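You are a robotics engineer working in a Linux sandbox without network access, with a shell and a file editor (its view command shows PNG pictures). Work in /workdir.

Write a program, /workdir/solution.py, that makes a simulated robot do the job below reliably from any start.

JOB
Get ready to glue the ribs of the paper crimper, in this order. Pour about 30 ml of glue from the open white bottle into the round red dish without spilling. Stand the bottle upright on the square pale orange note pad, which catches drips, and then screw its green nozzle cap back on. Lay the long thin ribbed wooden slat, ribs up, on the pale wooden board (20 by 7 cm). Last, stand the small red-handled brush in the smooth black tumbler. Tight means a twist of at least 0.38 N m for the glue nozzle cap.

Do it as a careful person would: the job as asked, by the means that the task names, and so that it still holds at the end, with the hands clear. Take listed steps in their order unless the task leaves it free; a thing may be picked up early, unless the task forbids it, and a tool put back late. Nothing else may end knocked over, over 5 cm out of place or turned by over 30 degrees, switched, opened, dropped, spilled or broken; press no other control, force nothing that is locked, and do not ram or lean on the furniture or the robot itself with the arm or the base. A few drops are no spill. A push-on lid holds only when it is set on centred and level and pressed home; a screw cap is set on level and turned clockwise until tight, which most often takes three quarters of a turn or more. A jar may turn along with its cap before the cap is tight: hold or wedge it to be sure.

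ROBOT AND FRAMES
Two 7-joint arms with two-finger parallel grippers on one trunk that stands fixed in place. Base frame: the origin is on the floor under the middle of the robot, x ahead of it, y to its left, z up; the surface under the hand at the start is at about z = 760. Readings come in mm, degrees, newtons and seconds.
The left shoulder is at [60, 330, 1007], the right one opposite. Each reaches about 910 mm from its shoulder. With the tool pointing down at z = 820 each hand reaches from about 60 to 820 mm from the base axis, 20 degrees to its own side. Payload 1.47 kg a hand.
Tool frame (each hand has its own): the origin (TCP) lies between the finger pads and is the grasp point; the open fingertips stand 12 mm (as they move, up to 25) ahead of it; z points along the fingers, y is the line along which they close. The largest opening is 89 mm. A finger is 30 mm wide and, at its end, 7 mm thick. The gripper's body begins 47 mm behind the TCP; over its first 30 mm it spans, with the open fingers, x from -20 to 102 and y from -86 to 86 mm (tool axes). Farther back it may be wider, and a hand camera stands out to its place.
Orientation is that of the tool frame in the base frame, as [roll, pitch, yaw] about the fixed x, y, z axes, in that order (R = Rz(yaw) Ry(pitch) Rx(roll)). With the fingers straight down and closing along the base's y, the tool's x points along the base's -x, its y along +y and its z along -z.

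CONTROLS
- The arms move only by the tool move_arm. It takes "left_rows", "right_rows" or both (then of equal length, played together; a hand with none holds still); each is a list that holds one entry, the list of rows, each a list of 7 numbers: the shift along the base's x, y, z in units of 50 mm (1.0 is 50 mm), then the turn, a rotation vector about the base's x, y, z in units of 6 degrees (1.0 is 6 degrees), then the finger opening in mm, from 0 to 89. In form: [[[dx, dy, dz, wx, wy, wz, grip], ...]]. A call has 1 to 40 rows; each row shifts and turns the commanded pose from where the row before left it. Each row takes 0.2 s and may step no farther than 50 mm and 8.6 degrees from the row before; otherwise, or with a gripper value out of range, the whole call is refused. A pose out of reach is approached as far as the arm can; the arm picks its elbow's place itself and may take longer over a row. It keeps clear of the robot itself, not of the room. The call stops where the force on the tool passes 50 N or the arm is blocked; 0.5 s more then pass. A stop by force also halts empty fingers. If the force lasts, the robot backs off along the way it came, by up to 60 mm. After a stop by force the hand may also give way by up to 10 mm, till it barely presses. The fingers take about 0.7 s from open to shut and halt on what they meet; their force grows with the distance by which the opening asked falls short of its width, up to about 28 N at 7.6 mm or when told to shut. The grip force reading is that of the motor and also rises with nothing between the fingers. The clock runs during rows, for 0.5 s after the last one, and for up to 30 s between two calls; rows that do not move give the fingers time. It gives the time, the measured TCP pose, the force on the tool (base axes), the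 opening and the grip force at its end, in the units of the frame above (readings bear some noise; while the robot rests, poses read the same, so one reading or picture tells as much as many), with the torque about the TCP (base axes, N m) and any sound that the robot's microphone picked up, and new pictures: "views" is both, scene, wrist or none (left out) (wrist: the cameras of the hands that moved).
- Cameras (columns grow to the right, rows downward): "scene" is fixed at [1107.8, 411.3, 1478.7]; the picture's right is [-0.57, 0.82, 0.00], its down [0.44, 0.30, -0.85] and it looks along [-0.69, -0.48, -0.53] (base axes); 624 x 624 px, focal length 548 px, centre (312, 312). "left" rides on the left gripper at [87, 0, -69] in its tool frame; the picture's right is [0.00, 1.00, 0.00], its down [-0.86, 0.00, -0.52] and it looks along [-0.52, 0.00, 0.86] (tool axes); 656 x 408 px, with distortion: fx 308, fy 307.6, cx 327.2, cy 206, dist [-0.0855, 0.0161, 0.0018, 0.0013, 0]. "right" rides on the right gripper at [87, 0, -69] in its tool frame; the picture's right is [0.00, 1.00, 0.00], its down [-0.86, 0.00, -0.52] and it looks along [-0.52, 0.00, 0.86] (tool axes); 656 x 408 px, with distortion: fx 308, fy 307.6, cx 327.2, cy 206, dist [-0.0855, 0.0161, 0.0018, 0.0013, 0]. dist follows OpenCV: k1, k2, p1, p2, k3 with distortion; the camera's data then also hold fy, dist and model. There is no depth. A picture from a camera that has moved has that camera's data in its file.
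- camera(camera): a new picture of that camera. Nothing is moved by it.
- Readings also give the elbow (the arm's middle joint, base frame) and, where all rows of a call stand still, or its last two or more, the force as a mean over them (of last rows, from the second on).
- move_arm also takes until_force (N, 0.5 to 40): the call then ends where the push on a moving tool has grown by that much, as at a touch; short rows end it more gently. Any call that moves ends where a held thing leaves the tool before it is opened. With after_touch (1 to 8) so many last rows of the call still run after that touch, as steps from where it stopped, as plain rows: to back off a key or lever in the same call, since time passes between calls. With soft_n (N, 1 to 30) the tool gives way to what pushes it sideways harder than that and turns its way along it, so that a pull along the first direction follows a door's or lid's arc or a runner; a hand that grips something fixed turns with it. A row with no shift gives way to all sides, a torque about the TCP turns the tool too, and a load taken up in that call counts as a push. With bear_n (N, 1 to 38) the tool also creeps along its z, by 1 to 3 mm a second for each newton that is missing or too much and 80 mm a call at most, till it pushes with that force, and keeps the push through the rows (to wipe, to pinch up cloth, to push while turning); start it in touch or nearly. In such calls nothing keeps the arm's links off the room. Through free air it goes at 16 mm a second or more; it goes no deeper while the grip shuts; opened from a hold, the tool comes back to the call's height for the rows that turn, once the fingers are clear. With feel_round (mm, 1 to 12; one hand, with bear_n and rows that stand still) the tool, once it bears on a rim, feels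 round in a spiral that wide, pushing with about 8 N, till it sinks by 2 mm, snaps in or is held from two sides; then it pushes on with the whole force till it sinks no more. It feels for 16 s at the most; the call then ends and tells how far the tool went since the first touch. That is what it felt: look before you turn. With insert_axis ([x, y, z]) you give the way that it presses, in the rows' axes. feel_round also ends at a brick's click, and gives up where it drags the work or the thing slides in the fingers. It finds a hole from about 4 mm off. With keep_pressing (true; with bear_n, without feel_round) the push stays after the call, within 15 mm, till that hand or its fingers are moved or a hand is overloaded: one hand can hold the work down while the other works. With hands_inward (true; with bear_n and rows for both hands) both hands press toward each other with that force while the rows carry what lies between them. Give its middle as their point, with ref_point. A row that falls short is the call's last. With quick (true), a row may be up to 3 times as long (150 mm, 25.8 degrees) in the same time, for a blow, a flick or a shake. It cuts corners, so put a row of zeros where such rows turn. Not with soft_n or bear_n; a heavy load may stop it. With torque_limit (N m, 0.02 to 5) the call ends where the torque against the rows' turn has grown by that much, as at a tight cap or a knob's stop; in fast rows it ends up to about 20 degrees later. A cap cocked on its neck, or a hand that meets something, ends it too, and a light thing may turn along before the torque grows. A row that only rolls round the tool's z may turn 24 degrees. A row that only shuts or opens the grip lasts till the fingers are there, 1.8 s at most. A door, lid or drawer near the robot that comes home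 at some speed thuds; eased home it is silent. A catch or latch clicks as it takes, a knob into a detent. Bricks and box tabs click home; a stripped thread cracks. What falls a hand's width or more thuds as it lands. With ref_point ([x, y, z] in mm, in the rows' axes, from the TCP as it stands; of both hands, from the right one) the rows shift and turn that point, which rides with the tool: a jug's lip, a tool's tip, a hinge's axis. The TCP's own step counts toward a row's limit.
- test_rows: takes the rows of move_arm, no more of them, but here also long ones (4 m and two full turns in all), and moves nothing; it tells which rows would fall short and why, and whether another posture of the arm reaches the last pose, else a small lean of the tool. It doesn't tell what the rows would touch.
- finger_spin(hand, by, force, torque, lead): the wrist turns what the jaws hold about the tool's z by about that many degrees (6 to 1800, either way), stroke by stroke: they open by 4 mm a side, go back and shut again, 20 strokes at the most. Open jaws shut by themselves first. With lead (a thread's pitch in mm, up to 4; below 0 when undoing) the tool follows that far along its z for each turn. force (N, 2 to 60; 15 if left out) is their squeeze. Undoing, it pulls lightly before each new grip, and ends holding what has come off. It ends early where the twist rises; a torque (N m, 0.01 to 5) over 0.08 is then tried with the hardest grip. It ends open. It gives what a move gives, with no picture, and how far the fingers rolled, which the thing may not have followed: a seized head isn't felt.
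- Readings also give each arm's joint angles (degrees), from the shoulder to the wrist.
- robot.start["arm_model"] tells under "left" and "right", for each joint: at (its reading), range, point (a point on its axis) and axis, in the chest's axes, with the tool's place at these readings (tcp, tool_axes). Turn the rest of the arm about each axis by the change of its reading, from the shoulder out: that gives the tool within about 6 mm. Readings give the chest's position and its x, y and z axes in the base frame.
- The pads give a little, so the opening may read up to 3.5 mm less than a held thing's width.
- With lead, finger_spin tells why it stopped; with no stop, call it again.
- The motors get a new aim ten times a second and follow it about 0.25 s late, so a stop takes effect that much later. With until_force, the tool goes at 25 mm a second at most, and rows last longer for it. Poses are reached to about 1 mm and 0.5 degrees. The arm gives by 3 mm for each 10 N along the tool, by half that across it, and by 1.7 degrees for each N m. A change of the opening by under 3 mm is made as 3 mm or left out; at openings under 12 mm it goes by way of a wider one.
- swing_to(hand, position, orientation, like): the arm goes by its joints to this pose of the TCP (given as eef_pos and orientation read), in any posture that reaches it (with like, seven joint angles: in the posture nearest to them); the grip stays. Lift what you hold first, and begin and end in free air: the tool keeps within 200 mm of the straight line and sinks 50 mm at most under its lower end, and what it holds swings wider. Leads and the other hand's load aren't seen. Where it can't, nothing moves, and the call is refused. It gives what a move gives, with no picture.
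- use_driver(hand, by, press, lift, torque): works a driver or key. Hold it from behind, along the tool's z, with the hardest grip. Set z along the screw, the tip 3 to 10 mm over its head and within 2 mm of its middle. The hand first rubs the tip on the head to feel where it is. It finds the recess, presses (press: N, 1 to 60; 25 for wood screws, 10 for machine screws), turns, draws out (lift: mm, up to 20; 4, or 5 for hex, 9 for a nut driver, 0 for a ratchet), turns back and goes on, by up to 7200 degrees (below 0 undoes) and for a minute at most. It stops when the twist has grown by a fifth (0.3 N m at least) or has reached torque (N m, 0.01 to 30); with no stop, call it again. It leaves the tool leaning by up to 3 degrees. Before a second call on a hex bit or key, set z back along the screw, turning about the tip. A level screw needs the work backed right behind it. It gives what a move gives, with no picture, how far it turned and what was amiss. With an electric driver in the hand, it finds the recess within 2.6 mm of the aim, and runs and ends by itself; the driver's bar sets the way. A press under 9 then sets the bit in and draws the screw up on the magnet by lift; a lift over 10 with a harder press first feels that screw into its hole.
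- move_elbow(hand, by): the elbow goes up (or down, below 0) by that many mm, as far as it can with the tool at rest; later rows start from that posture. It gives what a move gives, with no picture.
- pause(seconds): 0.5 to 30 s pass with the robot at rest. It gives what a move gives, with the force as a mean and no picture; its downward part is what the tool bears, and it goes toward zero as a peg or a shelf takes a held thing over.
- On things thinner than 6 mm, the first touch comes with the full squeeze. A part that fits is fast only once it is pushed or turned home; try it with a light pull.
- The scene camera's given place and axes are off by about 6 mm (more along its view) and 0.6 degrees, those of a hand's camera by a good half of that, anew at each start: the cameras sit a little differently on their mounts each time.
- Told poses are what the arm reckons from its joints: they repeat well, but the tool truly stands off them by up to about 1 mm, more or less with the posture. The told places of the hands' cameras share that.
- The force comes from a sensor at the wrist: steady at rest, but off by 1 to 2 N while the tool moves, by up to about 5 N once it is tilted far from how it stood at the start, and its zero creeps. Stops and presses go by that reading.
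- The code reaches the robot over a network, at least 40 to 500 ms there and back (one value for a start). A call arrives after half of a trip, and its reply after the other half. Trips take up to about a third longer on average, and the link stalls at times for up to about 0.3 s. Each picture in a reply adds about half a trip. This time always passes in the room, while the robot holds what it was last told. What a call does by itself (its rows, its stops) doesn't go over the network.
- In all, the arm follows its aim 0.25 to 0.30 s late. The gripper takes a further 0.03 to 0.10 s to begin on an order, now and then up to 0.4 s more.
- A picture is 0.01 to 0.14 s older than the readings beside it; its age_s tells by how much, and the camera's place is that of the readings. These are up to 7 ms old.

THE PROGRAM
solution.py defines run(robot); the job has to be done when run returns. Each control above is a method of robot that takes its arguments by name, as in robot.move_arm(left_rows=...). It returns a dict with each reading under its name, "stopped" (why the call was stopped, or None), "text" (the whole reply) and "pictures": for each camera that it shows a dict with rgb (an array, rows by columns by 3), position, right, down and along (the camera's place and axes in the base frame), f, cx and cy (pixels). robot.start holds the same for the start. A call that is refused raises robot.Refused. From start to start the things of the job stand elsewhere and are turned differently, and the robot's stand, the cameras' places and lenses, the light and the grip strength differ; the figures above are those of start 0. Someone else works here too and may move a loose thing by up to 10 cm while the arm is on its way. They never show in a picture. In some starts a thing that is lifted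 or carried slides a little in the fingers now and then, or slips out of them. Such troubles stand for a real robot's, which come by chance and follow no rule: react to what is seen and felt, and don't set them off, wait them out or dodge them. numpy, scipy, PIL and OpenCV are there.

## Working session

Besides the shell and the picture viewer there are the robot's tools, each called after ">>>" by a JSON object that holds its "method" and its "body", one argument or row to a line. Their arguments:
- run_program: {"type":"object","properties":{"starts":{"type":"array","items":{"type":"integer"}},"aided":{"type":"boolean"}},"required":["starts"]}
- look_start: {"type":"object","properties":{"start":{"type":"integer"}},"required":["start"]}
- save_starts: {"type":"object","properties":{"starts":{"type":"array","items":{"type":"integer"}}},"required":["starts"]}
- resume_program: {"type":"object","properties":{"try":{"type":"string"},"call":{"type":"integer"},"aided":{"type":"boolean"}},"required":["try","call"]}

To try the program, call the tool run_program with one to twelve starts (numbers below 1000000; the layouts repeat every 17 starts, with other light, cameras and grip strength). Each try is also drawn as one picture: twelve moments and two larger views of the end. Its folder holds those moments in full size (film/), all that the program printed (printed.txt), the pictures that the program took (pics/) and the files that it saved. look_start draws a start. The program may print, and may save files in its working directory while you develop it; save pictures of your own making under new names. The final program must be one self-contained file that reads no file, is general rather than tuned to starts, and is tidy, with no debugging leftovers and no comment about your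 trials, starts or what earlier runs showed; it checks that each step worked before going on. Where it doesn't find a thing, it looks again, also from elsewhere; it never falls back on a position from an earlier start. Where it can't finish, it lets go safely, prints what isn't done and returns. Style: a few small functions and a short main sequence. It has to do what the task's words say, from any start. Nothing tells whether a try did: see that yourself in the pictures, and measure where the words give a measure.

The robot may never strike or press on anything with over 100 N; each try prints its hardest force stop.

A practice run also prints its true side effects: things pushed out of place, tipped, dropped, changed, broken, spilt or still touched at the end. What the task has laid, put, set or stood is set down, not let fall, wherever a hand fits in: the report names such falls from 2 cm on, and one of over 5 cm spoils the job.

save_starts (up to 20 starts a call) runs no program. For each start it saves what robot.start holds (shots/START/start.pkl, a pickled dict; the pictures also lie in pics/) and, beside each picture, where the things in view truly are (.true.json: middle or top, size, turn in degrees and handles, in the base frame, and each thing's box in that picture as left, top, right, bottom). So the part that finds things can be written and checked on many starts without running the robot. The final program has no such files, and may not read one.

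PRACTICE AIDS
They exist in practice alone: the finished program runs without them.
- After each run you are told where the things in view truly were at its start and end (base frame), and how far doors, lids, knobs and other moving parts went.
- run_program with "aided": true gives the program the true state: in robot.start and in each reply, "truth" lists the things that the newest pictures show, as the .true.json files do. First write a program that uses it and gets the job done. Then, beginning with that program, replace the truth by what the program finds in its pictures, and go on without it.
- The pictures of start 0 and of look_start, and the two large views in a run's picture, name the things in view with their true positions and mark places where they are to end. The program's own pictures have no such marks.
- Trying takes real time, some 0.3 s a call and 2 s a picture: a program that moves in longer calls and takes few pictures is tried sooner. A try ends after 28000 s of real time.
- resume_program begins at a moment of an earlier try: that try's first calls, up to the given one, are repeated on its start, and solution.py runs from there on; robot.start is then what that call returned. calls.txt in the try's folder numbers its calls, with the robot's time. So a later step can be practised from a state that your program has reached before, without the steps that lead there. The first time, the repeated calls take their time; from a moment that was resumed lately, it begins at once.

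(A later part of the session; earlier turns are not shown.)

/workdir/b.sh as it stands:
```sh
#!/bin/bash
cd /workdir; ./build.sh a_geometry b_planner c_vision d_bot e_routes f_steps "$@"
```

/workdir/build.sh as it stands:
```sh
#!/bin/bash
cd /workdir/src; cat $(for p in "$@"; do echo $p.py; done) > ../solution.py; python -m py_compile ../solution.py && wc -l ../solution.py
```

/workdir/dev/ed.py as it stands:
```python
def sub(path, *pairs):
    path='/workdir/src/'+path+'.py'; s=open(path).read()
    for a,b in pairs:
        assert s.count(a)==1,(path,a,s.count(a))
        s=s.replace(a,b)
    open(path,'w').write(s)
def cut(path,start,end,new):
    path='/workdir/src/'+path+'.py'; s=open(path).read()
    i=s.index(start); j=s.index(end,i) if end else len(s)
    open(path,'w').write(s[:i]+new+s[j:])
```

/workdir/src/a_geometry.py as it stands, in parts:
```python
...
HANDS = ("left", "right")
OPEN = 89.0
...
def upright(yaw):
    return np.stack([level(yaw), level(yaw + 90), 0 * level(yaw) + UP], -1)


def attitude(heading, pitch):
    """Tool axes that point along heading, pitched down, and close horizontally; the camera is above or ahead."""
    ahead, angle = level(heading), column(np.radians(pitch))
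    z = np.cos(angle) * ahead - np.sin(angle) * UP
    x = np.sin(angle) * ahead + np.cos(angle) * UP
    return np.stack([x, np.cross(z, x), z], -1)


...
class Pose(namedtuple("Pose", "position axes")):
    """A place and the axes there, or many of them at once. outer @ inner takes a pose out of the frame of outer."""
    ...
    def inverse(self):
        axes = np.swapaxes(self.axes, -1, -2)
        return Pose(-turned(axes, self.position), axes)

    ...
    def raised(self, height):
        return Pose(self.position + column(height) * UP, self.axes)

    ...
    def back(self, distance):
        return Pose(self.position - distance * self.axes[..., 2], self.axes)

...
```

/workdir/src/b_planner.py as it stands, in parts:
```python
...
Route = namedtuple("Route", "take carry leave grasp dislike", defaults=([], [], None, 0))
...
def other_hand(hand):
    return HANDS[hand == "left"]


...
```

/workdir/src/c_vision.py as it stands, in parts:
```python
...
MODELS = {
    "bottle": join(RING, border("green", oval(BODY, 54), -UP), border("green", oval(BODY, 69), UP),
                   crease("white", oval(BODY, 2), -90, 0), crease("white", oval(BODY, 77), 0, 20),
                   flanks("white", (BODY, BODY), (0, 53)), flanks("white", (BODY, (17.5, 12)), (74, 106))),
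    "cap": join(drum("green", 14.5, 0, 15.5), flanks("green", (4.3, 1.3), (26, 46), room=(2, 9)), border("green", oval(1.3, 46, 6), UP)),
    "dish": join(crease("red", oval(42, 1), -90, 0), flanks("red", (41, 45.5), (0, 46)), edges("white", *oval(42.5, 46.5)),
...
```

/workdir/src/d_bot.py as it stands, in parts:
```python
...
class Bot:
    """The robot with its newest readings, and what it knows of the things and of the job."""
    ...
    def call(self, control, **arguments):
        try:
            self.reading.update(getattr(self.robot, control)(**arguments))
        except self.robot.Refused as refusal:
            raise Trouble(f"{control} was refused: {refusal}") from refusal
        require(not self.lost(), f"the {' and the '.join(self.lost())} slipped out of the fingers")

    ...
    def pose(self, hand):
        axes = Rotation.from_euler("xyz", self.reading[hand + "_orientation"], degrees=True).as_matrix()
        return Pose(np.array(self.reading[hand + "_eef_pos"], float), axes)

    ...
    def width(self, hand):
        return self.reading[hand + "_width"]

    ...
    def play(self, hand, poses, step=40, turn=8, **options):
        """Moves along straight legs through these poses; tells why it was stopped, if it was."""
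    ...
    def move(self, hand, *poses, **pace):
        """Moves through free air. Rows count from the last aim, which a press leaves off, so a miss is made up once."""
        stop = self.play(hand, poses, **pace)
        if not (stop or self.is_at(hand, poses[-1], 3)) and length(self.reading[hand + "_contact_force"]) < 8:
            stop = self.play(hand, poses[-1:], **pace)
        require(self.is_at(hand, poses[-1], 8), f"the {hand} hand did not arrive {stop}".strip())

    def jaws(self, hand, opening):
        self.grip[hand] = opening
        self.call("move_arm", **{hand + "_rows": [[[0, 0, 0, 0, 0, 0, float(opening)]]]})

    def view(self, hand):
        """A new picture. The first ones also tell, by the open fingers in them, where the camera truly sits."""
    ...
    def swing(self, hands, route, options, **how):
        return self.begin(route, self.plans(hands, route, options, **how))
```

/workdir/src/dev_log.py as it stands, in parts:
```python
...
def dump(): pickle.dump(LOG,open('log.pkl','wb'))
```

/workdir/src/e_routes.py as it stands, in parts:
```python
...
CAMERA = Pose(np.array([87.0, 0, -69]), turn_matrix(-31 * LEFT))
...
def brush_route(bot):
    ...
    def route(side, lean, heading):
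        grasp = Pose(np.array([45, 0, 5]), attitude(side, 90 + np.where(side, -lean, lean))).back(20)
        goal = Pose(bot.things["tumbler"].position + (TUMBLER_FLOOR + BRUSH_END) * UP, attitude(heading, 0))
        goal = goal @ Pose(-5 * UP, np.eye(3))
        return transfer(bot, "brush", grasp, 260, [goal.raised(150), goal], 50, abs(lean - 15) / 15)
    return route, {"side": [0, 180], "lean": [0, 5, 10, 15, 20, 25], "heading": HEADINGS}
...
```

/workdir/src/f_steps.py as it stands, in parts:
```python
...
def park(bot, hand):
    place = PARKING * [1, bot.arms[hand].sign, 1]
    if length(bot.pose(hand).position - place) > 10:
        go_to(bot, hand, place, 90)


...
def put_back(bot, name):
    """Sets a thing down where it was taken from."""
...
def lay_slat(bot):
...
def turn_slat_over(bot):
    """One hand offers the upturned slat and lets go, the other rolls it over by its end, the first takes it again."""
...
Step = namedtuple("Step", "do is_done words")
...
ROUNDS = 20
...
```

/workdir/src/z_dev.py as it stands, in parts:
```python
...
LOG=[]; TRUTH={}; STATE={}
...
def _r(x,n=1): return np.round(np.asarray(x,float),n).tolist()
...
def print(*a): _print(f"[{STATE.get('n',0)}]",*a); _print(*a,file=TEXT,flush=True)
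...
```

>>> {"method": "resume_program", "body": {
  "try": "016_start0",
  "call": 30,
  "aided": true
}}

```text
start 0: the program ran to its end; ended at 88 s after 12 calls; force stops 0; side effects: crimper base was dropped, not set down; picture: runs/020_start0/film.png
truly, at the start (base frame, mm): white glue bottle middle [504.0, 28.0, 823.0], turned -41.0 degrees; glue dish middle [281.0, 25.0, 783.0], turned 44.0 degrees; sticky notes middle [420.0, 133.0, 765.0], turned 2.0 degrees; three-rib crimper slat middle [708.0, -301.0, 762.0], turned 87.0 degrees; scrap board middle [561.0, -150.0, 766.0], turned 101.0 degrees; glue brush middle [276.0, -163.0, 765.0], turned -72.0 degrees; black tumbler middle [413.0, 241.0, 823.0], turned 23.0 degrees; stapler arm middle [535.0, 272.0, 801.0], turned to -0.0 degrees (shut 0.0, open 9.0); glue nozzle cap middle [410.0, -50.0, 783.0], turned 90.0 degrees; stapler middle [535.0, 270.0, 776.0], turned 98.0 degrees
truly, at the end (base frame, mm): white glue bottle middle [504.0, 28.0, 823.0], turned -41.0 degrees; glue dish middle [281.0, 25.0, 783.0], turned 44.0 degrees; sticky notes middle [420.0, 133.0, 765.0], turned 2.0 degrees; three-rib crimper slat middle [744.0, -390.0, 764.0], turned 58.0 degrees; scrap board middle [561.0, -150.0, 766.0], turned 101.0 degrees; glue brush middle [276.0, -163.0, 765.0], turned -72.0 degrees; black tumbler middle [413.0, 241.0, 823.0], turned 23.0 degrees; glue stick cap middle [430.0, 480.0, 842.0], turned 90.0 degrees; glue stick middle [430.0, 480.0, 804.0], turned 90.0 degrees; bone folder middle [340.0, 530.0, 763.0], turned 90.0 degrees; cutting mat middle [972.0, -347.0, 761.0], turned 90.0 degrees; face-down bag sheet middle [1001.0, -325.0, 763.0],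 its own corners [[784.0, -178.0, 763.0], [1212.0, -168.0, 763.0], [1219.0, -471.0, 769.0], [791.0, -481.0, 766.0]], 100% lying open; yardstick middle [270.0, 650.0, 761.0], turned 90.0 degrees; spring clamp arm middle [382.0, 699.0, 773.0], turned to -0.0 degrees (shut 0.0, open 36.0); spring clamp middle [413.0, 695.0, 773.0], turned 90.0 degrees; finished prop bag middle [500.0, -600.0, 783.0]
truly, parts that move: stapler arm turns from 0 (shut) to 9 (open) degrees: -0 at the start, -0 to -0 on the way, -0 at the end; binder clip handle turns from 0 (shut) to 42 (open) degrees: -0 at the start, -0 to -0 on the way, -0 at the end; binder clip handle turns from 0 (shut) to 42 (open) degrees: -0 at the start, -0 to -0 on the way, -0 at the end; left glasses arm turns from 0 (shut) to 72 (open) degrees: 0 at the start, 0 to 0 on the way, 0 at the end; spring clamp arm turns from 0 (shut) to 36 (open) degrees: -0 at the start, -0 to -0 on the way, -0 at the end
[1] start 19.7 [11.5, -0.1, 23.4] 0
[3] up 19.7 [11.8, -0.4, 23.0] 0
[6] shake 0 0.0 [-38.2, 39.7, 184.9] 107
[9] shake 1 0.0 [-76.5, 39.9, 221.6] 180
[12] shake 2 0.0 [-74.7, 41.0, 221.7] 180
```

>>> {"method": "resume_program", "body": {
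  "try": "016_start3",
  "call": 69,
  "aided": true
}}

```text
start 3: the program ran to its end; ended at 166 s after 12 calls; force stops 0; side effects: none; picture: runs/021_start3/film.png
truly, at the start (base frame, mm): white glue bottle middle [763.0, 146.0, 823.0], turned -82.0 degrees; glue dish middle [456.0, 304.0, 783.0], turned -159.0 degrees; sticky notes middle [455.0, 165.0, 765.0], turned -6.0 degrees; three-rib crimper slat middle [731.0, -294.0, 762.0], turned -100.0 degrees; scrap board middle [610.0, -298.0, 766.0], turned 89.0 degrees; glue brush middle [519.0, -258.0, 765.0], turned 106.0 degrees; black tumbler middle [586.0, -121.0, 823.0], turned 169.0 degrees; glue stick cap middle [480.0, 430.0, 842.0], turned 90.0 degrees; spring clamp arm middle [432.0, 649.0, 773.0], turned to -0.0 degrees (shut 0.0, open 36.0); yardstick middle [320.0, 600.0, 761.0], turned 90.0 degrees; spring clamp middle [463.0, 645.0, 773.0], turned 90.0 degrees; bone folder middle [390.0, 480.0, 763.0], turned 90.0 degrees; glue stick middle [480.0, 430.0, 804.0], turned 90.0 degrees; spring clamp arm middle [432.0, 819.0, 773.0], turned to -0.0 degrees (shut 0.0, open 36.0); glue nozzle cap middle [460.0, -100.0, 783.0], turned 90.0 degrees; spring clamp middle [462.0, 815.0, 773.0], turned 90.0 degrees
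truly, at the end (base frame, mm): white glue bottle middle [763.0, 146.0, 823.0], turned -82.0 degrees; glue dish middle [456.0, 304.0, 783.0], turned -159.0 degrees; sticky notes middle [455.0, 165.0, 765.0], turned -6.0 degrees; three-rib crimper slat middle [610.0, -316.0, 774.0], turned -91.0 degrees; scrap board middle [610.0, -298.0, 766.0], turned 89.0 degrees; glue brush middle [491.0, -306.0, 766.0], turned 91.0 degrees; black tumbler middle [586.0, -121.0, 823.0], turned 169.0 degrees; glue stick cap middle [480.0, 430.0, 842.0], turned 90.0 degrees; glue stick middle [480.0, 430.0, 804.0], turned 90.0 degrees; bone folder middle [390.0, 480.0, 763.0], turned 90.0 degrees; yardstick middle [320.0, 600.0, 761.0], turned 90.0 degrees; spring clamp arm middle [432.0, 649.0, 773.0], turned to -0.0 degrees (shut 0.0, open 36.0); spring clamp middle [463.0, 645.0, 773.0], turned 90.0 degrees
truly, parts that move: spring clamp arm turns from 0 (shut) to 36 (open) degrees: -0 at the start, -0 to -0 on the way, -0 at the end; spring clamp arm turns from 0 (shut) to 36 (open) degrees: -0 at the start, -0 to -0 on the way, -0 at the end; stapler arm turns from 0 (shut) to 9 (open) degrees: -0 at the start, -0 to -0 on the way, -0 at the end; binder clip handle turns from 0 (shut) to 42 (open) degrees: -0 at the start, -0 to -0 on the way, -0 at the end; binder clip handle turns from 0 (shut) to 42 (open) degrees: -0 at the start, -0 to -0 on the way, -0 at the end; left glasses arm turns from 0 (shut) to 72 (open) degrees: 0 at the start, 0 to 0 on the way, 0 at the end; spring clamp arm turns from 0 (shut) to 36 (open) degrees: -0 at the start, -0 to -0 on the way, -0 at the end
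[1] start 16.0 [47.6, 2.0, 31.6] 0
[3] up 16.0 [46.9, 1.4, 30.7] 0
[6] shake 0 16.0 [46.9, 1.8, 31.4] 0
[9] shake 1 16.0 [47.5, 1.8, 31.8] 0
[12] shake 2 0.0 [51.4, 42.7, 234.0] 90
```

```bash
cd /workdir; cat > src/x5.py <<'E'
def run(robot):
    bot=Bot(robot); STATE['bot']=bot; bot.mounts={h:[CAMERA.position]*3 for h in HANDS}
    hand=min(HANDS,key=bot.width); bot.grip[hand]=0; name='slat' if bot.width(hand)>18 else 'brush'; helper=other_hand(hand)
    def show(tag):
        bot.view(hand); t=TRUTH[name]; p=bot.pose(hand)
        print(tag,bot.reading['time'],bot.width(hand),bot.reading[hand+'_grip_force'],_r((np.array(t['centre'])-p.position)@p.axes),t['tilt'])
        return bot.width(hand)>5
    show('start'); p=bot.pose(hand).raised(200); bot.move(hand,p,step=10); show('up')
    p=Pose(np.array([450,-60,1020.]),p.axes); bot.move(hand,p,step=10); show('over')
    tip=p.back(-24).position
    for pitch,heading,dist in ((-8,p.heading-180+4,260),(-10,p.heading-180+35,200)):
        try:
            bot.swing([helper],lambda d:Route([Pose(tip,attitude(heading+0*d,pitch)).back(dist)@CAMERA.inverse()]),{'d':[0]},room=10); bot.view(helper)
        except Trouble as e: print(e)
    park(bot,helper)
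    tests=[('pause',None),('y slow',[Pose(p.position+[0,60,0],p.axes),p],15,3),('x slow',[Pose(p.position+[60,0,0],p.axes),p],15,3),('z slow',[p.raised(-60),p],15,3),('turn slow',[Pose(p.position,upright(25)@p.axes),p],15,3),
      ('y fast',[Pose(p.position+[0,98,0],p.axes),p],50,8),('x fast',[Pose(p.position+[98,0,0],p.axes),p],50,8),('z fast',[p.raised(-98),p],50,8),('turn fast',[Pose(p.position,upright(25)@p.axes),p],50,8.5)]
    for tag,poses,*pace in tests:
        if poses: bot.play(hand,poses*3,*pace)
        else: bot.call('pause',seconds=5)
        if not show(tag): break
    pickle.dump(LOG,open('log.pkl','wb'))
E
./b.sh z_dev x5
```

```text
1412 ../solution.py
```

>>> {"method": "resume_program", "body": {
  "try": "016_start0",
  "call": 30,
  "aided": true
}}

```text
start 0: the program ran to its end; ended at 101 s after 13 calls; force stops 0; side effects: crimper base was dropped, not set down; picture: runs/022_start0/film.png
truly, at the start (base frame, mm): white glue bottle middle [504.0, 28.0, 823.0], turned -41.0 degrees; glue dish middle [281.0, 25.0, 783.0], turned 44.0 degrees; sticky notes middle [420.0, 133.0, 765.0], turned 2.0 degrees; three-rib crimper slat middle [708.0, -301.0, 762.0], turned 87.0 degrees; scrap board middle [561.0, -150.0, 766.0], turned 101.0 degrees; glue brush middle [276.0, -163.0, 765.0], turned -72.0 degrees; black tumbler middle [413.0, 241.0, 823.0], turned 23.0 degrees; stapler arm middle [535.0, 272.0, 801.0], turned to -0.0 degrees (shut 0.0, open 9.0); glue nozzle cap middle [410.0, -50.0, 783.0], turned 90.0 degrees; stapler middle [535.0, 270.0, 776.0], turned 98.0 degrees
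truly, at the end (base frame, mm): white glue bottle middle [504.0, 28.0, 823.0], turned -41.0 degrees; glue dish middle [281.0, 25.0, 783.0], turned 44.0 degrees; sticky notes middle [420.0, 133.0, 765.0], turned 2.0 degrees; three-rib crimper slat middle [461.0, -45.0, 762.0], turned 86.0 degrees; scrap board middle [561.0, -150.0, 766.0], turned 101.0 degrees; glue brush middle [276.0, -163.0, 765.0], turned -72.0 degrees; black tumbler middle [413.0, 241.0, 823.0], turned 23.0 degrees; glue nozzle cap middle [410.0, -50.0, 783.0], turned 90.0 degrees; glue stick cap middle [430.0, 480.0, 842.0], turned 90.0 degrees; glue stick middle [430.0, 480.0, 804.0], turned 90.0 degrees; bone folder middle [340.0, 530.0, 763.0], turned 90.0 degrees; yardstick middle [270.0, 650.0, 761.0], turned 90.0 degrees; spring clamp arm middle [382.0, 699.0, 773.0], turned to -0.0 degrees (shut 0.0, open 36.0); stapler arm middle [535.0, 272.0, 801.0], turned to -0.0 degrees (shut 0.0, open 9.0); spring clamp middle [413.0, 695.0, 773.0], turned 90.0 degrees; eraser middle [640.0, 220.0, 766.0], turned 120.0 degrees
truly, parts that move: stapler arm turns from 0 (shut) to 9 (open) degrees: -0 at the start, -0 to -0 on the way, -0 at the end; spring clamp arm turns from 0 (shut) to 36 (open) degrees: -0 at the start, -0 to -0 on the way, -0 at the end
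[1] start 63.8 19.7 27.7 [11.5, -0.1, 23.4] 0
[3] up 68.8 19.7 27.6 [11.7, -0.4, 23.0] 0
[5] over 76.9 19.7 27.9 [12.1, -0.3, 23.1] 0
[5] no way was found that is in reach and clear
[5] no way was found that is in reach and clear
[7] pause 83.4 19.7 27.7 [12.4, 0.5, 22.9] 0
[9] y slow 90.2 19.7 28.4 [12.5, 0.1, 22.6] 0
[11] x slow 97.0 19.7 28.0 [11.8, 0.1, 22.6] 0
[13] z slow 100.9 0.0 22.6 [14.5, 10.8, 227.7] 180
```

```bash
cd /workdir; tail -8 runs/022_start0/log.txt | cut -c1-250; cat > src/x5.py <<'E'
def run(robot):
    bot=Bot(robot); STATE['bot']=bot; bot.mounts={h:[CAMERA.position]*3 for h in HANDS}
    hand=min(HANDS,key=bot.width); bot.grip[hand]=0; name='slat' if bot.width(hand)>18 else 'brush'; helper=other_hand(hand)
    t0=bot.reading['time']; p=bot.pose(hand).raised(100); bot.move(hand,p,step=10); out=[]
    for k in range(60):
        stop=bot.play(hand,[p.raised(-60*(k%2==0))],15,3); out.append(bot.width(hand))
        if stop or bot.width(hand)<5: break
    print(k,round(bot.reading['time']-t0,1),out,stop,bot.reading[hand+'_eef_pos'])
E
./b.sh z_dev x5
```

```text
over 76.9 19.7 27.9 [12.1, -0.3, 23.1] 0
no way was found that is in reach and clear
no way was found that is in reach and clear
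pause 83.4 19.7 27.7 [12.4, 0.5, 22.9] 0
y slow 90.2 19.7 28.4 [12.5, 0.1, 22.6] 0
x slow 97.0 19.7 28.0 [11.8, 0.1, 22.6] 0
[ 12 t= 100.9] play right [450.1, -59.7, 989.7] [-179.8, -0.2, 86.7] F [0.1, 0.0, 0.3] T [0.0, 0.01, -0.02] w 0.0 the held thing left the tool; th heard: thud
z slow 100.9 0.0 22.6 [14.5, 10.8, 227.7] 180
1398 ../solution.py
```

>>> {"method": "resume_program", "body": {
  "try": "016_start0",
  "call": 30
}}

```text
start 0: the program ran to its end; ended at 106 s after 26 calls; force stops 0; side effects: none; picture: runs/023_start0/film.png
truly, at the start (base frame, mm): white glue bottle middle [504.0, 28.0, 823.0], turned -41.0 degrees; glue dish middle [281.0, 25.0, 783.0], turned 44.0 degrees; sticky notes middle [420.0, 133.0, 765.0], turned 2.0 degrees; three-rib crimper slat middle [708.0, -301.0, 762.0], turned 87.0 degrees; scrap board middle [561.0, -150.0, 766.0], turned 101.0 degrees; glue brush middle [276.0, -163.0, 765.0], turned -72.0 degrees; black tumbler middle [413.0, 241.0, 823.0], turned 23.0 degrees; stapler arm middle [535.0, 272.0, 801.0], turned to -0.0 degrees (shut 0.0, open 9.0); glue nozzle cap middle [410.0, -50.0, 783.0], turned 90.0 degrees; stapler middle [535.0, 270.0, 776.0], turned 98.0 degrees
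truly, at the end (base frame, mm): white glue bottle middle [504.0, 28.0, 823.0], turned -41.0 degrees; glue dish middle [281.0, 25.0, 783.0], turned 44.0 degrees; sticky notes middle [420.0, 133.0, 765.0], turned 2.0 degrees; three-rib crimper slat middle [707.0, -299.0, 762.0], turned 88.0 degrees; scrap board middle [561.0, -150.0, 766.0], turned 101.0 degrees; glue brush middle [276.0, -163.0, 765.0], turned -72.0 degrees; black tumbler middle [413.0, 241.0, 823.0], turned 23.0 degrees; glue stick cap middle [430.0, 480.0, 842.0], turned 90.0 degrees; cutting mat middle [972.0, -347.0, 761.0], turned 90.0 degrees; face-down bag sheet middle [1001.0, -325.0, 763.0], its own corners [[784.0, -178.0, 763.0], [1212.0, -168.0, 763.0], [1219.0, -471.0, 769.0], [791.0, -481.0, 766.0]], 100% lying open; glue stick middle [430.0, 480.0, 804.0], turned 90.0 degrees; bone folder middle [340.0, 530.0, 763.0], turned 90.0 degrees; finished prop bag middle [500.0, -600.0, 783.0]; steel ruler middle [995.0, -87.0, 760.0], turned 1.0 degrees; yardstick middle [270.0, 650.0, 761.0], turned 90.0 degrees; spring clamp arm middle [382.0, 699.0, 773.0], turned to -0.0 degrees (shut 0.0, open 36.0)
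truly, parts that move: stapler arm turns from 0 (shut) to 9 (open) degrees: -0 at the start, -0 to -0 on the way, -0 at the end; spring clamp arm turns from 0 (shut) to 36 (open) degrees: -0 at the start, -0 to -0 on the way, -0 at the end
[26] 24 41.7 [19.7, 19.7, 19.7, 19.7, 19.7, 19.7, 19.7, 19.7, 19.7, 19.7, 19.7, 19.7, 19.7, 19.7, 19.7, 19.7, 19.7, 19.7, 19.7, 19.7, 19.7, 19.7, 19.7, 19.7, 0.0] stopped in row 3 (right hand): the held thing left the tool; the commanded pose is now the measured one [707.6, -312.2, 844.3]
```

>>> {"method": "resume_program", "body": {
  "try": "016_start2",
  "call": 30
}}

```text
start 2: the program ran to its end; ended at 179 s after 61 calls; force stops 0; side effects: crimper base is still touched; picture: runs/024_start2/film.png
truly, at the start (base frame, mm): white glue bottle middle [696.0, 71.0, 823.0], turned 165.0 degrees; glue dish middle [310.0, 55.0, 783.0], turned -45.0 degrees; sticky notes middle [356.0, -150.0, 765.0], turned -145.0 degrees; three-rib crimper slat middle [642.0, -54.0, 762.0], turned 169.0 degrees; scrap board middle [602.0, -236.0, 766.0], turned 78.0 degrees; glue brush middle [409.0, -345.0, 765.0], turned 140.0 degrees; black tumbler middle [510.0, 76.0, 823.0], turned 175.0 degrees; glue nozzle cap middle [460.0, -50.0, 783.0], turned 90.0 degrees
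truly, at the end (base frame, mm): white glue bottle middle [696.0, 71.0, 823.0], turned 165.0 degrees; glue dish middle [310.0, 55.0, 783.0], turned -45.0 degrees; sticky notes middle [356.0, -150.0, 765.0], turned -145.0 degrees; three-rib crimper slat middle [642.0, -54.0, 862.0], turned 168.0 degrees; scrap board middle [602.0, -236.0, 766.0], turned 78.0 degrees; glue brush middle [409.0, -345.0, 765.0], turned 140.0 degrees; black tumbler middle [510.0, 76.0, 823.0], turned 175.0 degrees; glue nozzle cap middle [460.0, -50.0, 783.0], turned 90.0 degrees; glue stick cap middle [480.0, 480.0, 842.0], turned 90.0 degrees; eraser middle [690.0, 220.0, 766.0], turned 120.0 degrees; glue stick middle [480.0, 480.0, 804.0], turned 90.0 degrees; stapler arm middle [585.0, 272.0, 801.0], turned to -0.0 degrees (shut 0.0, open 9.0); bone folder middle [390.0, 530.0, 763.0], turned 90.0 degrees; stapler middle [585.0, 270.0, 776.0], turned 98.0 degrees; yardstick middle [320.0, 650.0, 761.0], turned 90.0 degrees; spring clamp arm middle [432.0, 699.0, 773.0], turned to -0.0 degrees (shut 0.0, open 36.0)
truly, parts that move: stapler arm turns from 0 (shut) to 9 (open) degrees: -0 at the start, -0 to -0 on the way, -0 at the end; binder clip handle turns from 0 (shut) to 42 (open) degrees: -0 at the start, -0 to -0 on the way, -0 at the end; binder clip handle turns from 0 (shut) to 42 (open) degrees: -0 at the start, -0 to -0 on the way, -0 at the end; spring clamp arm turns from 0 (shut) to 36 (open) degrees: -0 at the start, -0 to -0 on the way, -0 at the end; binder clip handle turns from 0 (shut) to 42 (open) degrees: -0 at the start, -0 to -0 on the way, -0 at the end
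[61] 59 108.7 [19.6, 19.6, 19.6, 19.6, 19.6, 19.6, 19.6, 19.6, 19.6, 19.6, 19.6, 19.6, 19.6, 19.6, 19.6, 19.6, 19.6, 19.6, 19.6, 19.6, 19.6, 19.6, 19.6, 19.6, 19.6, 19.6, 19.6, 19.6, 19.6, 19.6, 19.6, 19.6, 19.6, 19.6, 19.6, 19.6, 19.6, 19.6, 19.6, 19.6, 19.6, 19.6, 19.6, 19.6, 19.6, 19.6, 19.6, 19.6, 19.6, 19.6, 19.6, 19.6, 19.6, 19.6, 19.6, 19.6, 19.6, 19.6, 19.6, 19.6]  [642.3, -55.2, 884.2]
```

```bash
cd /workdir/dev && python - <<'E'
from ed import *
sub('e_routes',('np.array([45, 0, 5])','np.array([42, 0, 5])'),('abs(lean - 15) / 15','abs(lean - 10) / 15'))
E
cd /workdir; cat > src/x7.py <<'E'
STEPS=STEPS[3:4]; ROUNDS=4
_init=Bot.__init__
def _opened(self,robot):
    _init(self,robot)
    for h in HANDS: self.jaws(h,OPEN)
Bot.__init__=_opened
E
./b.sh z_dev x7; tail -3 runs/022_start0/calls.txt; tail -2 runs/020_start0/calls.txt
```

```text
1396 ../solution.py
41 97.0 s camera
42 100.9 s move_arm
43 101.0 s camera
41 88.3 s move_arm
42 88.4 s camera
```

>>> {"method": "resume_program", "body": {
  "try": "022_start0",
  "call": 43,
  "aided": true
}}

```text
start 0: the program ran to its end; ended at 203 s after 59 calls; force stops 0; side effects: none; picture: runs/025_start0/film.png
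truly, at the start (base frame, mm): white glue bottle middle [504.0, 28.0, 823.0], turned -41.0 degrees; glue dish middle [281.0, 25.0, 783.0], turned 44.0 degrees; sticky notes middle [420.0, 133.0, 765.0], turned 2.0 degrees; three-rib crimper slat middle [708.0, -301.0, 762.0], turned 87.0 degrees; scrap board middle [561.0, -150.0, 766.0], turned 101.0 degrees; glue brush middle [276.0, -163.0, 765.0], turned -72.0 degrees; black tumbler middle [413.0, 241.0, 823.0], turned 23.0 degrees; stapler arm middle [535.0, 272.0, 801.0], turned to -0.0 degrees (shut 0.0, open 9.0); glue nozzle cap middle [410.0, -50.0, 783.0], turned 90.0 degrees; stapler middle [535.0, 270.0, 776.0], turned 98.0 degrees
truly, at the end (base frame, mm): white glue bottle middle [504.0, 28.0, 823.0], turned -41.0 degrees; glue dish middle [281.0, 25.0, 783.0], turned 44.0 degrees; sticky notes middle [420.0, 133.0, 765.0], turned 2.0 degrees; three-rib crimper slat middle [560.0, -145.0, 774.0], turned 101.0 degrees; scrap board middle [561.0, -150.0, 766.0], turned 101.0 degrees; glue brush middle [276.0, -163.0, 765.0], turned -72.0 degrees; black tumbler middle [413.0, 241.0, 823.0], turned 23.0 degrees; glue stick cap middle [430.0, 480.0, 842.0], turned 90.0 degrees; glue stick middle [430.0, 480.0, 804.0], turned 90.0 degrees; bone folder middle [340.0, 530.0, 763.0], turned 90.0 degrees; finished prop bag middle [500.0, -600.0, 783.0]; yardstick middle [270.0, 650.0, 761.0], turned 90.0 degrees; spring clamp arm middle [382.0, 699.0, 773.0], turned to -0.0 degrees (shut 0.0, open 36.0); spring clamp middle [413.0, 695.0, 773.0], turned 90.0 degrees; stapler arm middle [535.0, 272.0, 801.0], turned to -0.0 degrees (shut 0.0, open 9.0); stapler middle [535.0, 270.0, 776.0], turned 98.0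 degrees
truly, parts that move: stapler arm turns from 0 (shut) to 9 (open) degrees: -0 at the start, -0 to -0 on the way, -0 at the end; spring clamp arm turns from 0 (shut) to 36 (open) degrees: -0 at the start, -0 to -0 on the way, -0 at the end; binder clip handle turns from 0 (shut) to 42 (open) degrees: -0 at the start, -0 to -0 on the way, -0 at the end; binder clip handle turns from 0 (shut) to 42 (open) degrees: -0 at the start, -0 to -0 on the way, -0 at the end
[59] Done, with about 2 ml of glue in the dish.
```

```bash
cd /workdir; d=$(ls -d runs/* | tail -1); echo $d; grep -i 'slat\|again\|Trace\|Error' $d/log.txt | cut -c1-230
```

```text
runs/025_start0
[ 20 t= 124.2] find slat score 0.73/479 [448.0, -47.0, 760.0] 87.0 err [-0.5, 0.9, -4.5] yaw 0 tilt 0/2
[ 20 t= 124.2] find slat score 0.15/498 [524.0, -169.0, 772.0] -259.0 err [74.6, -120.9, 7.5] yaw 14 tilt 0/2
[ 20 t= 124.2] lay_slat/take/swing plan 6.8 right {'side': 0, 'along': -50, 'lean': 0, 'end': 0, 'height': 190, 'slide': 0} [131.0, -53.0, -71.0, 111.0, -49.0, 91.0, -18.0]
[ 22 t= 156.3] lay_slat/take/seize/watch slat score 0.66/51 moved [-0.8, 0.3, 0.0] [0.0, 0.0, 0.0] err [-0.8, 0.1, -4.5] yaw 0 tilt 0/2
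[ 24 t= 158.2] lay_slat/take/seize/watch slat score 0.68/51 moved [-1.9, 0.0, 0.0] [0.0, 0.0, 0.0] err [-0.9, -1.8, -4.5] yaw 0 tilt 0/2
[ 26 t= 159.5] lay_slat/take/seize/watch slat score 0.63/49 moved [-0.7, -0.4, 0.0] [0.0, 0.0, -0.0] err [-0.6, -2.5, -4.5] yaw 0 tilt 0/2
[ 28 t= 160.8] lay_slat/take/seize/watch slat score 0.57/49 moved [1.1, -0.6, 0.0] [0.0, 0.0, -0.0] err [0.0, -1.5, -4.5] yaw 0 tilt 0/2
[ 31 t= 165.5] lay_slat/take/seize/touch_down/play right [447.3, -99.9, 784.7] [-179.8, 0.1, 87.1] F [-0.3, 0.0, 0.8] T [-0.01, -0.03, -0.01] w 36.0 the force on the tool changed by
[ 32 t= 166.8] lay_slat/take/seize/shut_on/jaws right [447.5, -99.9, 785.6] [-179.9, 0.1, 87.1] F [1.0, 0.1, 1.9] T [-0.01, -0.01, 0.0] w 19.7 
[ 36 t= 175.2] lay_slat/touch_down/play right [570.5, -196.8, 797.6] [-179.9, -0.4, 100.9] F [-0.4, -0.1, 0.5] T [-0.04, -0.04, -0.01] w 19.7 the force on the tool changed by
[ 59 t= 203.4] find slat score 0.50/387 [575.0, -231.0, 760.0] -260.0 err [15.0, -86.0, -11.5] yaw -1 tilt 0/0
[ 59 t= 203.4] find slat score 0.76/452 [560.0, -144.0, 772.0] -259.0 err [-0.2, 1.1, 0.5] yaw 0 tilt 0/0
```

```bash
cd /workdir; cat > src/x7.py <<'E'
ROUNDS=5
def _flip_first(bot):
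    if not STATE.get('flipped'):
        STATE['flipped']=1; bot.things['upturned slat']=bot.things.pop('slat')
    lay_slat(bot)
STEPS=[Step(_flip_first,is_on_board,'slat')]
E
./b.sh z_dev x7
```

```text
1396 ../solution.py
```

>>> {"method": "run_program", "body": {
  "starts": [2,6,9],
  "aided": true
}}

```text
start 2: the program ran to its end; ended at 189 s after 87 calls; force stops 0; side effects: none; picture: runs/026_start2/film.png
truly, at the start (base frame, mm): white glue bottle middle [696.0, 71.0, 823.0], turned 165.0 degrees; glue dish middle [310.0, 55.0, 783.0], turned -45.0 degrees; sticky notes middle [356.0, -150.0, 765.0], turned -145.0 degrees; three-rib crimper slat middle [642.0, -54.0, 762.0], turned 169.0 degrees; scrap board middle [602.0, -236.0, 766.0], turned 78.0 degrees; glue brush middle [409.0, -345.0, 765.0], turned 140.0 degrees; black tumbler middle [510.0, 76.0, 823.0], turned 175.0 degrees; glue nozzle cap middle [460.0, -50.0, 783.0], turned 90.0 degrees
truly, at the end (base frame, mm): white glue bottle middle [696.0, 71.0, 823.0], turned 165.0 degrees; glue dish middle [310.0, 55.0, 783.0], turned -45.0 degrees; sticky notes middle [356.0, -150.0, 765.0], turned -145.0 degrees; three-rib crimper slat middle [602.0, -232.0, 774.0], turned 77.0 degrees; scrap board middle [602.0, -236.0, 766.0], turned 78.0 degrees; glue brush middle [409.0, -345.0, 765.0], turned 140.0 degrees; black tumbler middle [510.0, 76.0, 823.0], turned 175.0 degrees; glue stick cap middle [480.0, 480.0, 842.0], turned 90.0 degrees; glue stick middle [480.0, 480.0, 804.0], turned 90.0 degrees; bone folder middle [390.0, 530.0, 763.0], turned 90.0 degrees; yardstick middle [320.0, 650.0, 761.0], turned 90.0 degrees; spring clamp arm middle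 [432.0, 699.0, 773.0], turned to -0.0 degrees (shut 0.0, open 36.0); finished prop bag middle [550.0, -600.0, 783.0]; spring clamp middle [463.0, 695.0, 773.0], turned 90.0 degrees
truly, parts that move: stapler arm turns from 0 (shut) to 9 (open) degrees: -0 at the start, -0 to -0 on the way, -0 at the end; binder clip handle turns from 0 (shut) to 42 (open) degrees: -0 at the start, -0 to -0 on the way, -0 at the end; binder clip handle turns from 0 (shut) to 42 (open) degrees: -0 at the start, -0 to -0 on the way, -0 at the end; spring clamp arm turns from 0 (shut) to 36 (open) degrees: -0 at the start, -0 to -0 on the way, -0 at the end; binder clip handle turns from 0 (shut) to 42 (open) degrees: -0 at the start, -0 to -0 on the way, -0 at the end
[22] Beginning again: the upturned slat is not where it was.
[87] Done, with about 2 ml of glue in the dish.

start 6: the program ran to its end; ended at 162 s after 84 calls; force stops 0; side effects: none; picture: runs/026_start6/film.png
truly, at the start (base frame, mm): white glue bottle middle [367.0, 136.0, 823.0], turned 113.0 degrees; glue dish middle [401.0, 401.0, 783.0], turned -158.0 degrees; sticky notes middle [257.0, -21.0, 765.0], turned -27.0 degrees; three-rib crimper slat middle [668.0, -90.0, 762.0], turned 84.0 degrees; scrap board middle [526.0, -296.0, 766.0], turned 118.0 degrees; glue brush middle [345.0, -223.0, 765.0], turned -119.0 degrees; black tumbler middle [556.0, 125.0, 823.0], turned 1.0 degrees; glue nozzle cap middle [410.0, 0.0, 783.0], turned 90.0 degrees; stapler arm middle [535.0, 321.0, 801.0], turned to -0.0 degrees (shut 0.0, open 9.0); stapler middle [535.0, 320.0, 776.0], turned 98.0 degrees
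truly, at the end (base frame, mm): white glue bottle middle [367.0, 136.0, 823.0], turned 113.0 degrees; glue dish middle [401.0, 401.0, 783.0], turned -158.0 degrees; sticky notes middle [257.0, -21.0, 765.0], turned -27.0 degrees; three-rib crimper slat middle [524.0, -294.0, 774.0], turned 118.0 degrees; scrap board middle [526.0, -296.0, 766.0], turned 118.0 degrees; glue brush middle [345.0, -223.0, 765.0], turned -119.0 degrees; black tumbler middle [556.0, 125.0, 823.0], turned 1.0 degrees; glue stick cap middle [430.0, 530.0, 842.0], turned 90.0 degrees; glue stick middle [430.0, 530.0, 804.0], turned 90.0 degrees; bone folder middle [340.0, 580.0, 763.0], turned 90.0 degrees; finished prop bag middle [500.0, -550.0, 783.0]; yardstick middle [270.0, 700.0, 761.0], turned 90.0 degrees; stapler arm middle [535.0, 321.0, 801.0], turned to -0.0 degrees (shut 0.0, open 9.0); spring clamp arm middle [382.0, 749.0, 773.0], turned to -0.0 degrees (shut 0.0, open 36.0); stapler middle [535.0, 320.0, 776.0], turned 98.0 degrees; spring clamp middle [413.0, 745.0, 773.0], turned 90.0 degrees
truly, parts that move: stapler arm turns from 0 (shut) to 9 (open) degrees: -0 at the start, -0 to -0 on the way, -0 at the end; binder clip handle turns from 0 (shut) to 42 (open) degrees: -0 at the start, -0 to -0 on the way, -0 at the end; binder clip handle turns from 0 (shut) to 42 (open) degrees: -0 at the start, -0 to -0 on the way, -0 at the end; spring clamp arm turns from 0 (shut) to 36 (open) degrees: -0 at the start, -0 to -0 on the way, -0 at the end
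[20] Beginning again: the upturned slat is not where it was.
[84] Done, with about 2 ml of glue in the dish.

start 9: the program ran to its end; ended at 171 s after 84 calls; force stops 0; side effects: none; picture: runs/026_start9/film.png
truly, at the start (base frame, mm): white glue bottle middle [533.0, -19.0, 823.0], turned -30.0 degrees; glue dish middle [432.0, 323.0, 783.0], turned -102.0 degrees; sticky notes middle [262.0, -58.0, 765.0], turned 132.0 degrees; three-rib crimper slat middle [677.0, -117.0, 762.0], turned -84.0 degrees; scrap board middle [505.0, -159.0, 766.0], turned 5.0 degrees; glue brush middle [318.0, -360.0, 765.0], turned -8.0 degrees; black tumbler middle [557.0, 105.0, 823.0], turned 133.0 degrees; stapler arm middle [535.0, 272.0, 801.0], turned to -0.0 degrees (shut 0.0, open 9.0); glue nozzle cap middle [410.0, -50.0, 783.0], turned 90.0 degrees; stapler middle [535.0, 270.0, 776.0], turned 98.0 degrees; glue stick cap middle [430.0, 480.0, 842.0], turned 90.0 degrees; eraser middle [640.0, 220.0, 766.0], turned 120.0 degrees
truly, at the end (base frame, mm): white glue bottle middle [533.0, -19.0, 823.0], turned -30.0 degrees; glue dish middle [432.0, 323.0, 783.0], turned -102.0 degrees; sticky notes middle [262.0, -58.0, 765.0], turned 132.0 degrees; three-rib crimper slat middle [507.0, -158.0, 774.0], turned -175.0 degrees; scrap board middle [505.0, -159.0, 766.0], turned 5.0 degrees; glue brush middle [318.0, -360.0, 765.0], turned -8.0 degrees; black tumbler middle [557.0, 105.0, 823.0], turned 133.0 degrees; glue stick cap middle [430.0, 480.0, 842.0], turned 90.0 degrees; glue stick middle [430.0, 480.0, 804.0], turned 90.0 degrees; bone folder middle [340.0, 530.0, 763.0], turned 90.0 degrees; finished prop bag middle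 [500.0, -600.0, 783.0]; yardstick middle [270.0, 650.0, 761.0], turned 90.0 degrees; spring clamp arm middle [382.0, 699.0, 773.0], turned to -0.0 degrees (shut 0.0, open 36.0); spring clamp middle [413.0, 695.0, 773.0], turned 90.0 degrees; stapler arm middle [535.0, 272.0, 801.0], turned to -0.0 degrees (shut 0.0, open 9.0); stapler middle [535.0, 270.0, 776.0], turned 98.0 degrees
truly, parts that move: stapler arm turns from 0 (shut) to 9 (open) degrees: -0 at the start, -0 to -0 on the way, -0 at the end; binder clip handle turns from 0 (shut) to 42 (open) degrees: -0 at the start, -0 to -0 on the way, -0 at the end; binder clip handle turns from 0 (shut) to 42 (open) degrees: -0 at the start, -0 to -0 on the way, -0 at the end; spring clamp arm turns from 0 (shut) to 36 (open) degrees: -0 at the start, -0 to -0 on the way, -0 at the end; binder clip handle turns from 0 (shut) to 42 (open) degrees: -0 at the start, -0 to -0 on the way, -0 at the end
[20] Beginning again: the upturned slat is not where it was.
[84] Done, with about 2 ml of glue in the dish.
```

```bash
cd /workdir; for d in runs/026*; do echo $d; grep -i 'slat\|again\|Trace\|Error' $d/log.txt | grep -v 'seize/watch' | cut -c1-200 | head -60; done
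```

```text
runs/026_start2
[ 18 t=  27.1] find slat score 0.68/392 [642.0, -53.0, 760.0] -191.0 err [-0.3, 1.0, 0.5] yaw -0 tilt 0/0
[ 18 t=  27.1] find slat score 0.20/355 [567.0, -232.0, 772.0] 78.0 err [-74.6, -178.4, 12.5] yaw 89 tilt 0/0
[ 18 t=  27.1] lay_slat/turn_slat_over/take/swing plan 0.4 right {'side': 180, 'along': 0, 'lean': 0, 'end': 180, 'height': 190, 'out': 400} [3.0, 36.0, 37.0, 66.0, -21.0, 84.0, 48.0]
[ 19 t=  60.1] lay_slat/turn_slat_over/take/swing/begin right [619.8, -52.3, 1010.1] [-180.0, 0.2, -11.2] F [0.1, 0.0, 0.0] T [0.01, 0.01, 0.0] w 88.7 
[ 21 t=  62.5] lay_slat/turn_slat_over/take/seize/move/play right [645.1, -54.4, 884.5] [-179.9, -0.2, -10.6] F [0.0, 0.0, 0.6] T [0.0, -0.01, -0.01] w 35.5 
Beginning again: the upturned slat is not where it was.
[ 48 t=  98.8] find slat score 0.67/396 [642.0, -53.0, 760.0] -191.0 err [0.4, 1.2, 0.5] yaw -0 tilt 0/0
[ 48 t=  98.8] find slat score 0.17/406 [558.0, -251.0, 772.0] 78.0 err [-84.1, -196.8, 12.5] yaw 89 tilt 0/0
[ 48 t=  98.8] lay_slat/take/swing plan 0.6 right {'side': 180, 'along': 0, 'lean': 0, 'end': 0, 'height': 30, 'slide': 0} [20.0, 32.0, 10.0, 66.0, -6.0, 82.0, 40.0]
[ 59 t= 144.7] lay_slat/take/seize/touch_down/play right [643.9, -54.1, 784.3] [-179.9, 0.0, -11.5] F [0.1, -0.1, 0.8] T [-0.03, 0.06, -0.01] w 35.5 the force on the tool changed by
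[ 60 t= 145.9] lay_slat/take/seize/shut_on/jaws right [643.9, -54.4, 785.2] [180.0, 0.0, -11.0] F [0.4, -0.9, 1.9] T [-0.03, 0.08, -0.01] w 19.6 
[ 64 t= 154.1] lay_slat/touch_down/play right [601.5, -234.1, 796.9] [-180.0, 0.0, -102.6] F [0.5, 0.2, 0.7] T [-0.02, 0.05, -0.01] w 19.6 the force on the tool changed by
[ 87 t= 188.6] find slat score 0.70/341 [604.0, -237.0, 760.0] 77.0 err [1.6, -4.7, -11.5] yaw 0 tilt 0/0
[ 87 t= 188.6] find slat score 0.74/331 [603.0, -231.0, 772.0] 77.0 err [0.6, 1.3, 0.5] yaw 0 tilt 0/0
runs/026_start6
[ 18 t=  22.8] find slat score 0.75/384 [667.0, -91.0, 760.0] 84.0 err [-0.8, -0.7, 0.5] yaw -0 tilt 0/0
[ 18 t=  22.8] find slat score 0.14/316 [501.0, -331.0, 772.0] -242.0 err [-167.1, -241.3, 12.5] yaw 34 tilt 0/0
[ 18 t=  22.8] lay_slat/turn_slat_over/take/swing plan 0.4 right {'side': 0, 'along': 0, 'lean': 0, 'end': 180, 'height': 150, 'out': 500} [5.0, 30.0, 26.0, 73.0, -13.0, 81.0, -54.0]
[ 19 t=  55.3] lay_slat/turn_slat_over/take/swing/begin right [620.1, -89.8, 1009.5] [179.9, -0.1, 84.1] F [0.0, -0.1, 0.1] T [0.03, 0.0, 0.0] w 88.9 
Beginning again: the upturned slat is not where it was.
[ 45 t=  83.8] find slat score 0.75/402 [667.0, -90.0, 760.0] 84.0 err [-0.7, -0.3, 0.5] yaw -0 tilt 0/0
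[ 45 t=  83.8] find slat score 0.13/358 [551.0, -293.0, 772.0] -242.0 err [-116.8, -202.7, 12.5] yaw 34 tilt 0/0
[ 45 t=  83.8] lay_slat/take/swing plan 0.6 right {'side': 0, 'along': 0, 'lean': 0, 'end': 0, 'height': 30, 'slide': 0} [36.0, 29.0, -18.0, 73.0, 9.0, 80.0, -66.0]
[ 56 t= 126.4] lay_slat/take/seize/touch_down/play right [667.7, -93.3, 784.4] [180.0, 0.1, 83.7] F [0.2, -0.1, 0.6] T [0.0, 0.03, 0.0] w 36.1 the force on the tool changed by
[ 57 t= 127.8] lay_slat/take/seize/shut_on/jaws right [666.7, -92.8, 785.2] [180.0, 0.0, 83.8] F [-0.5, 0.3, 2.7] T [0.05, 0.09, -0.01] w 19.6 
[ 61 t= 134.4] lay_slat/touch_down/play right [524.8, -296.5, 797.0] [179.9, -0.1, 117.9] F [0.1, -0.1, 0.4] T [0.02, 0.05, 0.0] w 19.6 the force on the tool changed by
[ 84 t= 161.8] find slat score 0.72/355 [527.0, -302.0, 760.0] -242.0 err [2.8, -8.1, -11.5] yaw 0 tilt 0/0
[ 84 t= 161.8] find slat score 0.76/356 [523.0, -294.0, 772.0] -242.0 err [-1.1, 0.3, 0.5] yaw 0 tilt 0/0
runs/026_start9
[ 18 t=  24.6] find slat score 0.67/347 [677.0, -117.0, 760.0] -264.0 err [0.1, 0.4, 0.5] yaw 0 tilt 0/0
[ 18 t=  24.6] find slat score 0.18/400 [479.0, -121.0, 772.0] 4.0 err [-197.8, -3.9, 12.5] yaw 88 tilt 0/0
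[ 18 t=  24.6] lay_slat/turn_slat_over/take/swing plan 0.3 right {'side': 180, 'along': 0, 'lean': 0, 'end': 0, 'height': 100, 'out': 500} [58.0, 36.0, -56.0, 75.0, 29.0, 84.0, 88.0]
[ 19 t=  57.4] lay_slat/turn_slat_over/take/swing/begin right [620.4, -116.2, 1009.8] [179.9, -0.1, -83.7] F [0.2, 0.0, 0.1] T [0.0, 0.04, 0.0] w 88.8 
Beginning again: the upturned slat is not where it was.
[ 45 t=  87.0] find slat score 0.66/390 [677.0, -116.0, 760.0] -264.0 err [0.3, 0.5, 0.5] yaw 0 tilt 0/0
[ 45 t=  87.0] find slat score 0.17/465 [479.0, -121.0, 772.0] 4.0 err [-197.9, -3.8, 12.5] yaw 88 tilt 0/0
[ 45 t=  87.0] lay_slat/take/swing plan 0.7 right {'side': 0, 'along': 10, 'lean': 0, 'end': 0, 'height': 30, 'slide': 0} [55.0, 34.0, -50.0, 74.0, 26.0, 83.0, -89.0]
[ 56 t= 130.8] lay_slat/take/seize/touch_down/play right [677.3, -109.0, 785.2] [179.9, -0.1, 96.3] F [-0.5, 0.4, 1.0] T [-0.08, -0.02, 0.0] w 36.0 the force on the tool changed by
[ 57 t= 132.1] lay_slat/take/seize/shut_on/jaws right [677.3, -108.9, 785.7] [179.9, -0.1, 96.7] F [0.5, 0.6, 1.6] T [-0.02, -0.01, -0.03] w 19.6 
[ 61 t= 139.8] lay_slat/touch_down/play right [515.7, -156.9, 797.9] [-180.0, -0.3, 4.7] F [0.0, 0.4, 0.7] T [-0.05, 0.07, 0.01] w 19.6 the force on the tool changed by
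[ 84 t= 170.5] find slat score 0.60/408 [507.0, -157.0, 760.0] 5.0 err [-0.3, 0.7, -11.5] yaw -0 tilt 0/0
[ 84 t= 170.5] find slat score 0.69/400 [508.0, -157.0, 772.0] 4.0 err [1.1, 0.8, 0.5] yaw -1 tilt 0/0
```

```bash
cd /workdir; cat > src/x7.py <<'E'
ROUNDS=5
def _flip_first(bot):
    model=MODELS['upturned slat']
    if not STATE.get('flipped'):
        STATE['flipped']=1; bot.things['upturned slat']=bot.things.pop('slat'); MODELS['upturned slat']=MODELS['slat']
        try:
            turn_slat_over(bot)
            if bot.things['board'].position[1]<-200: put_back(bot,'slat')
            else: lay_slat(bot)
        finally: MODELS['upturned slat']=model
    else: lay_slat(bot)
STEPS=[Step(_flip_first,is_on_board,'slat')]
E
./b.sh z_dev x7
```

```text
1402 ../solution.py
```

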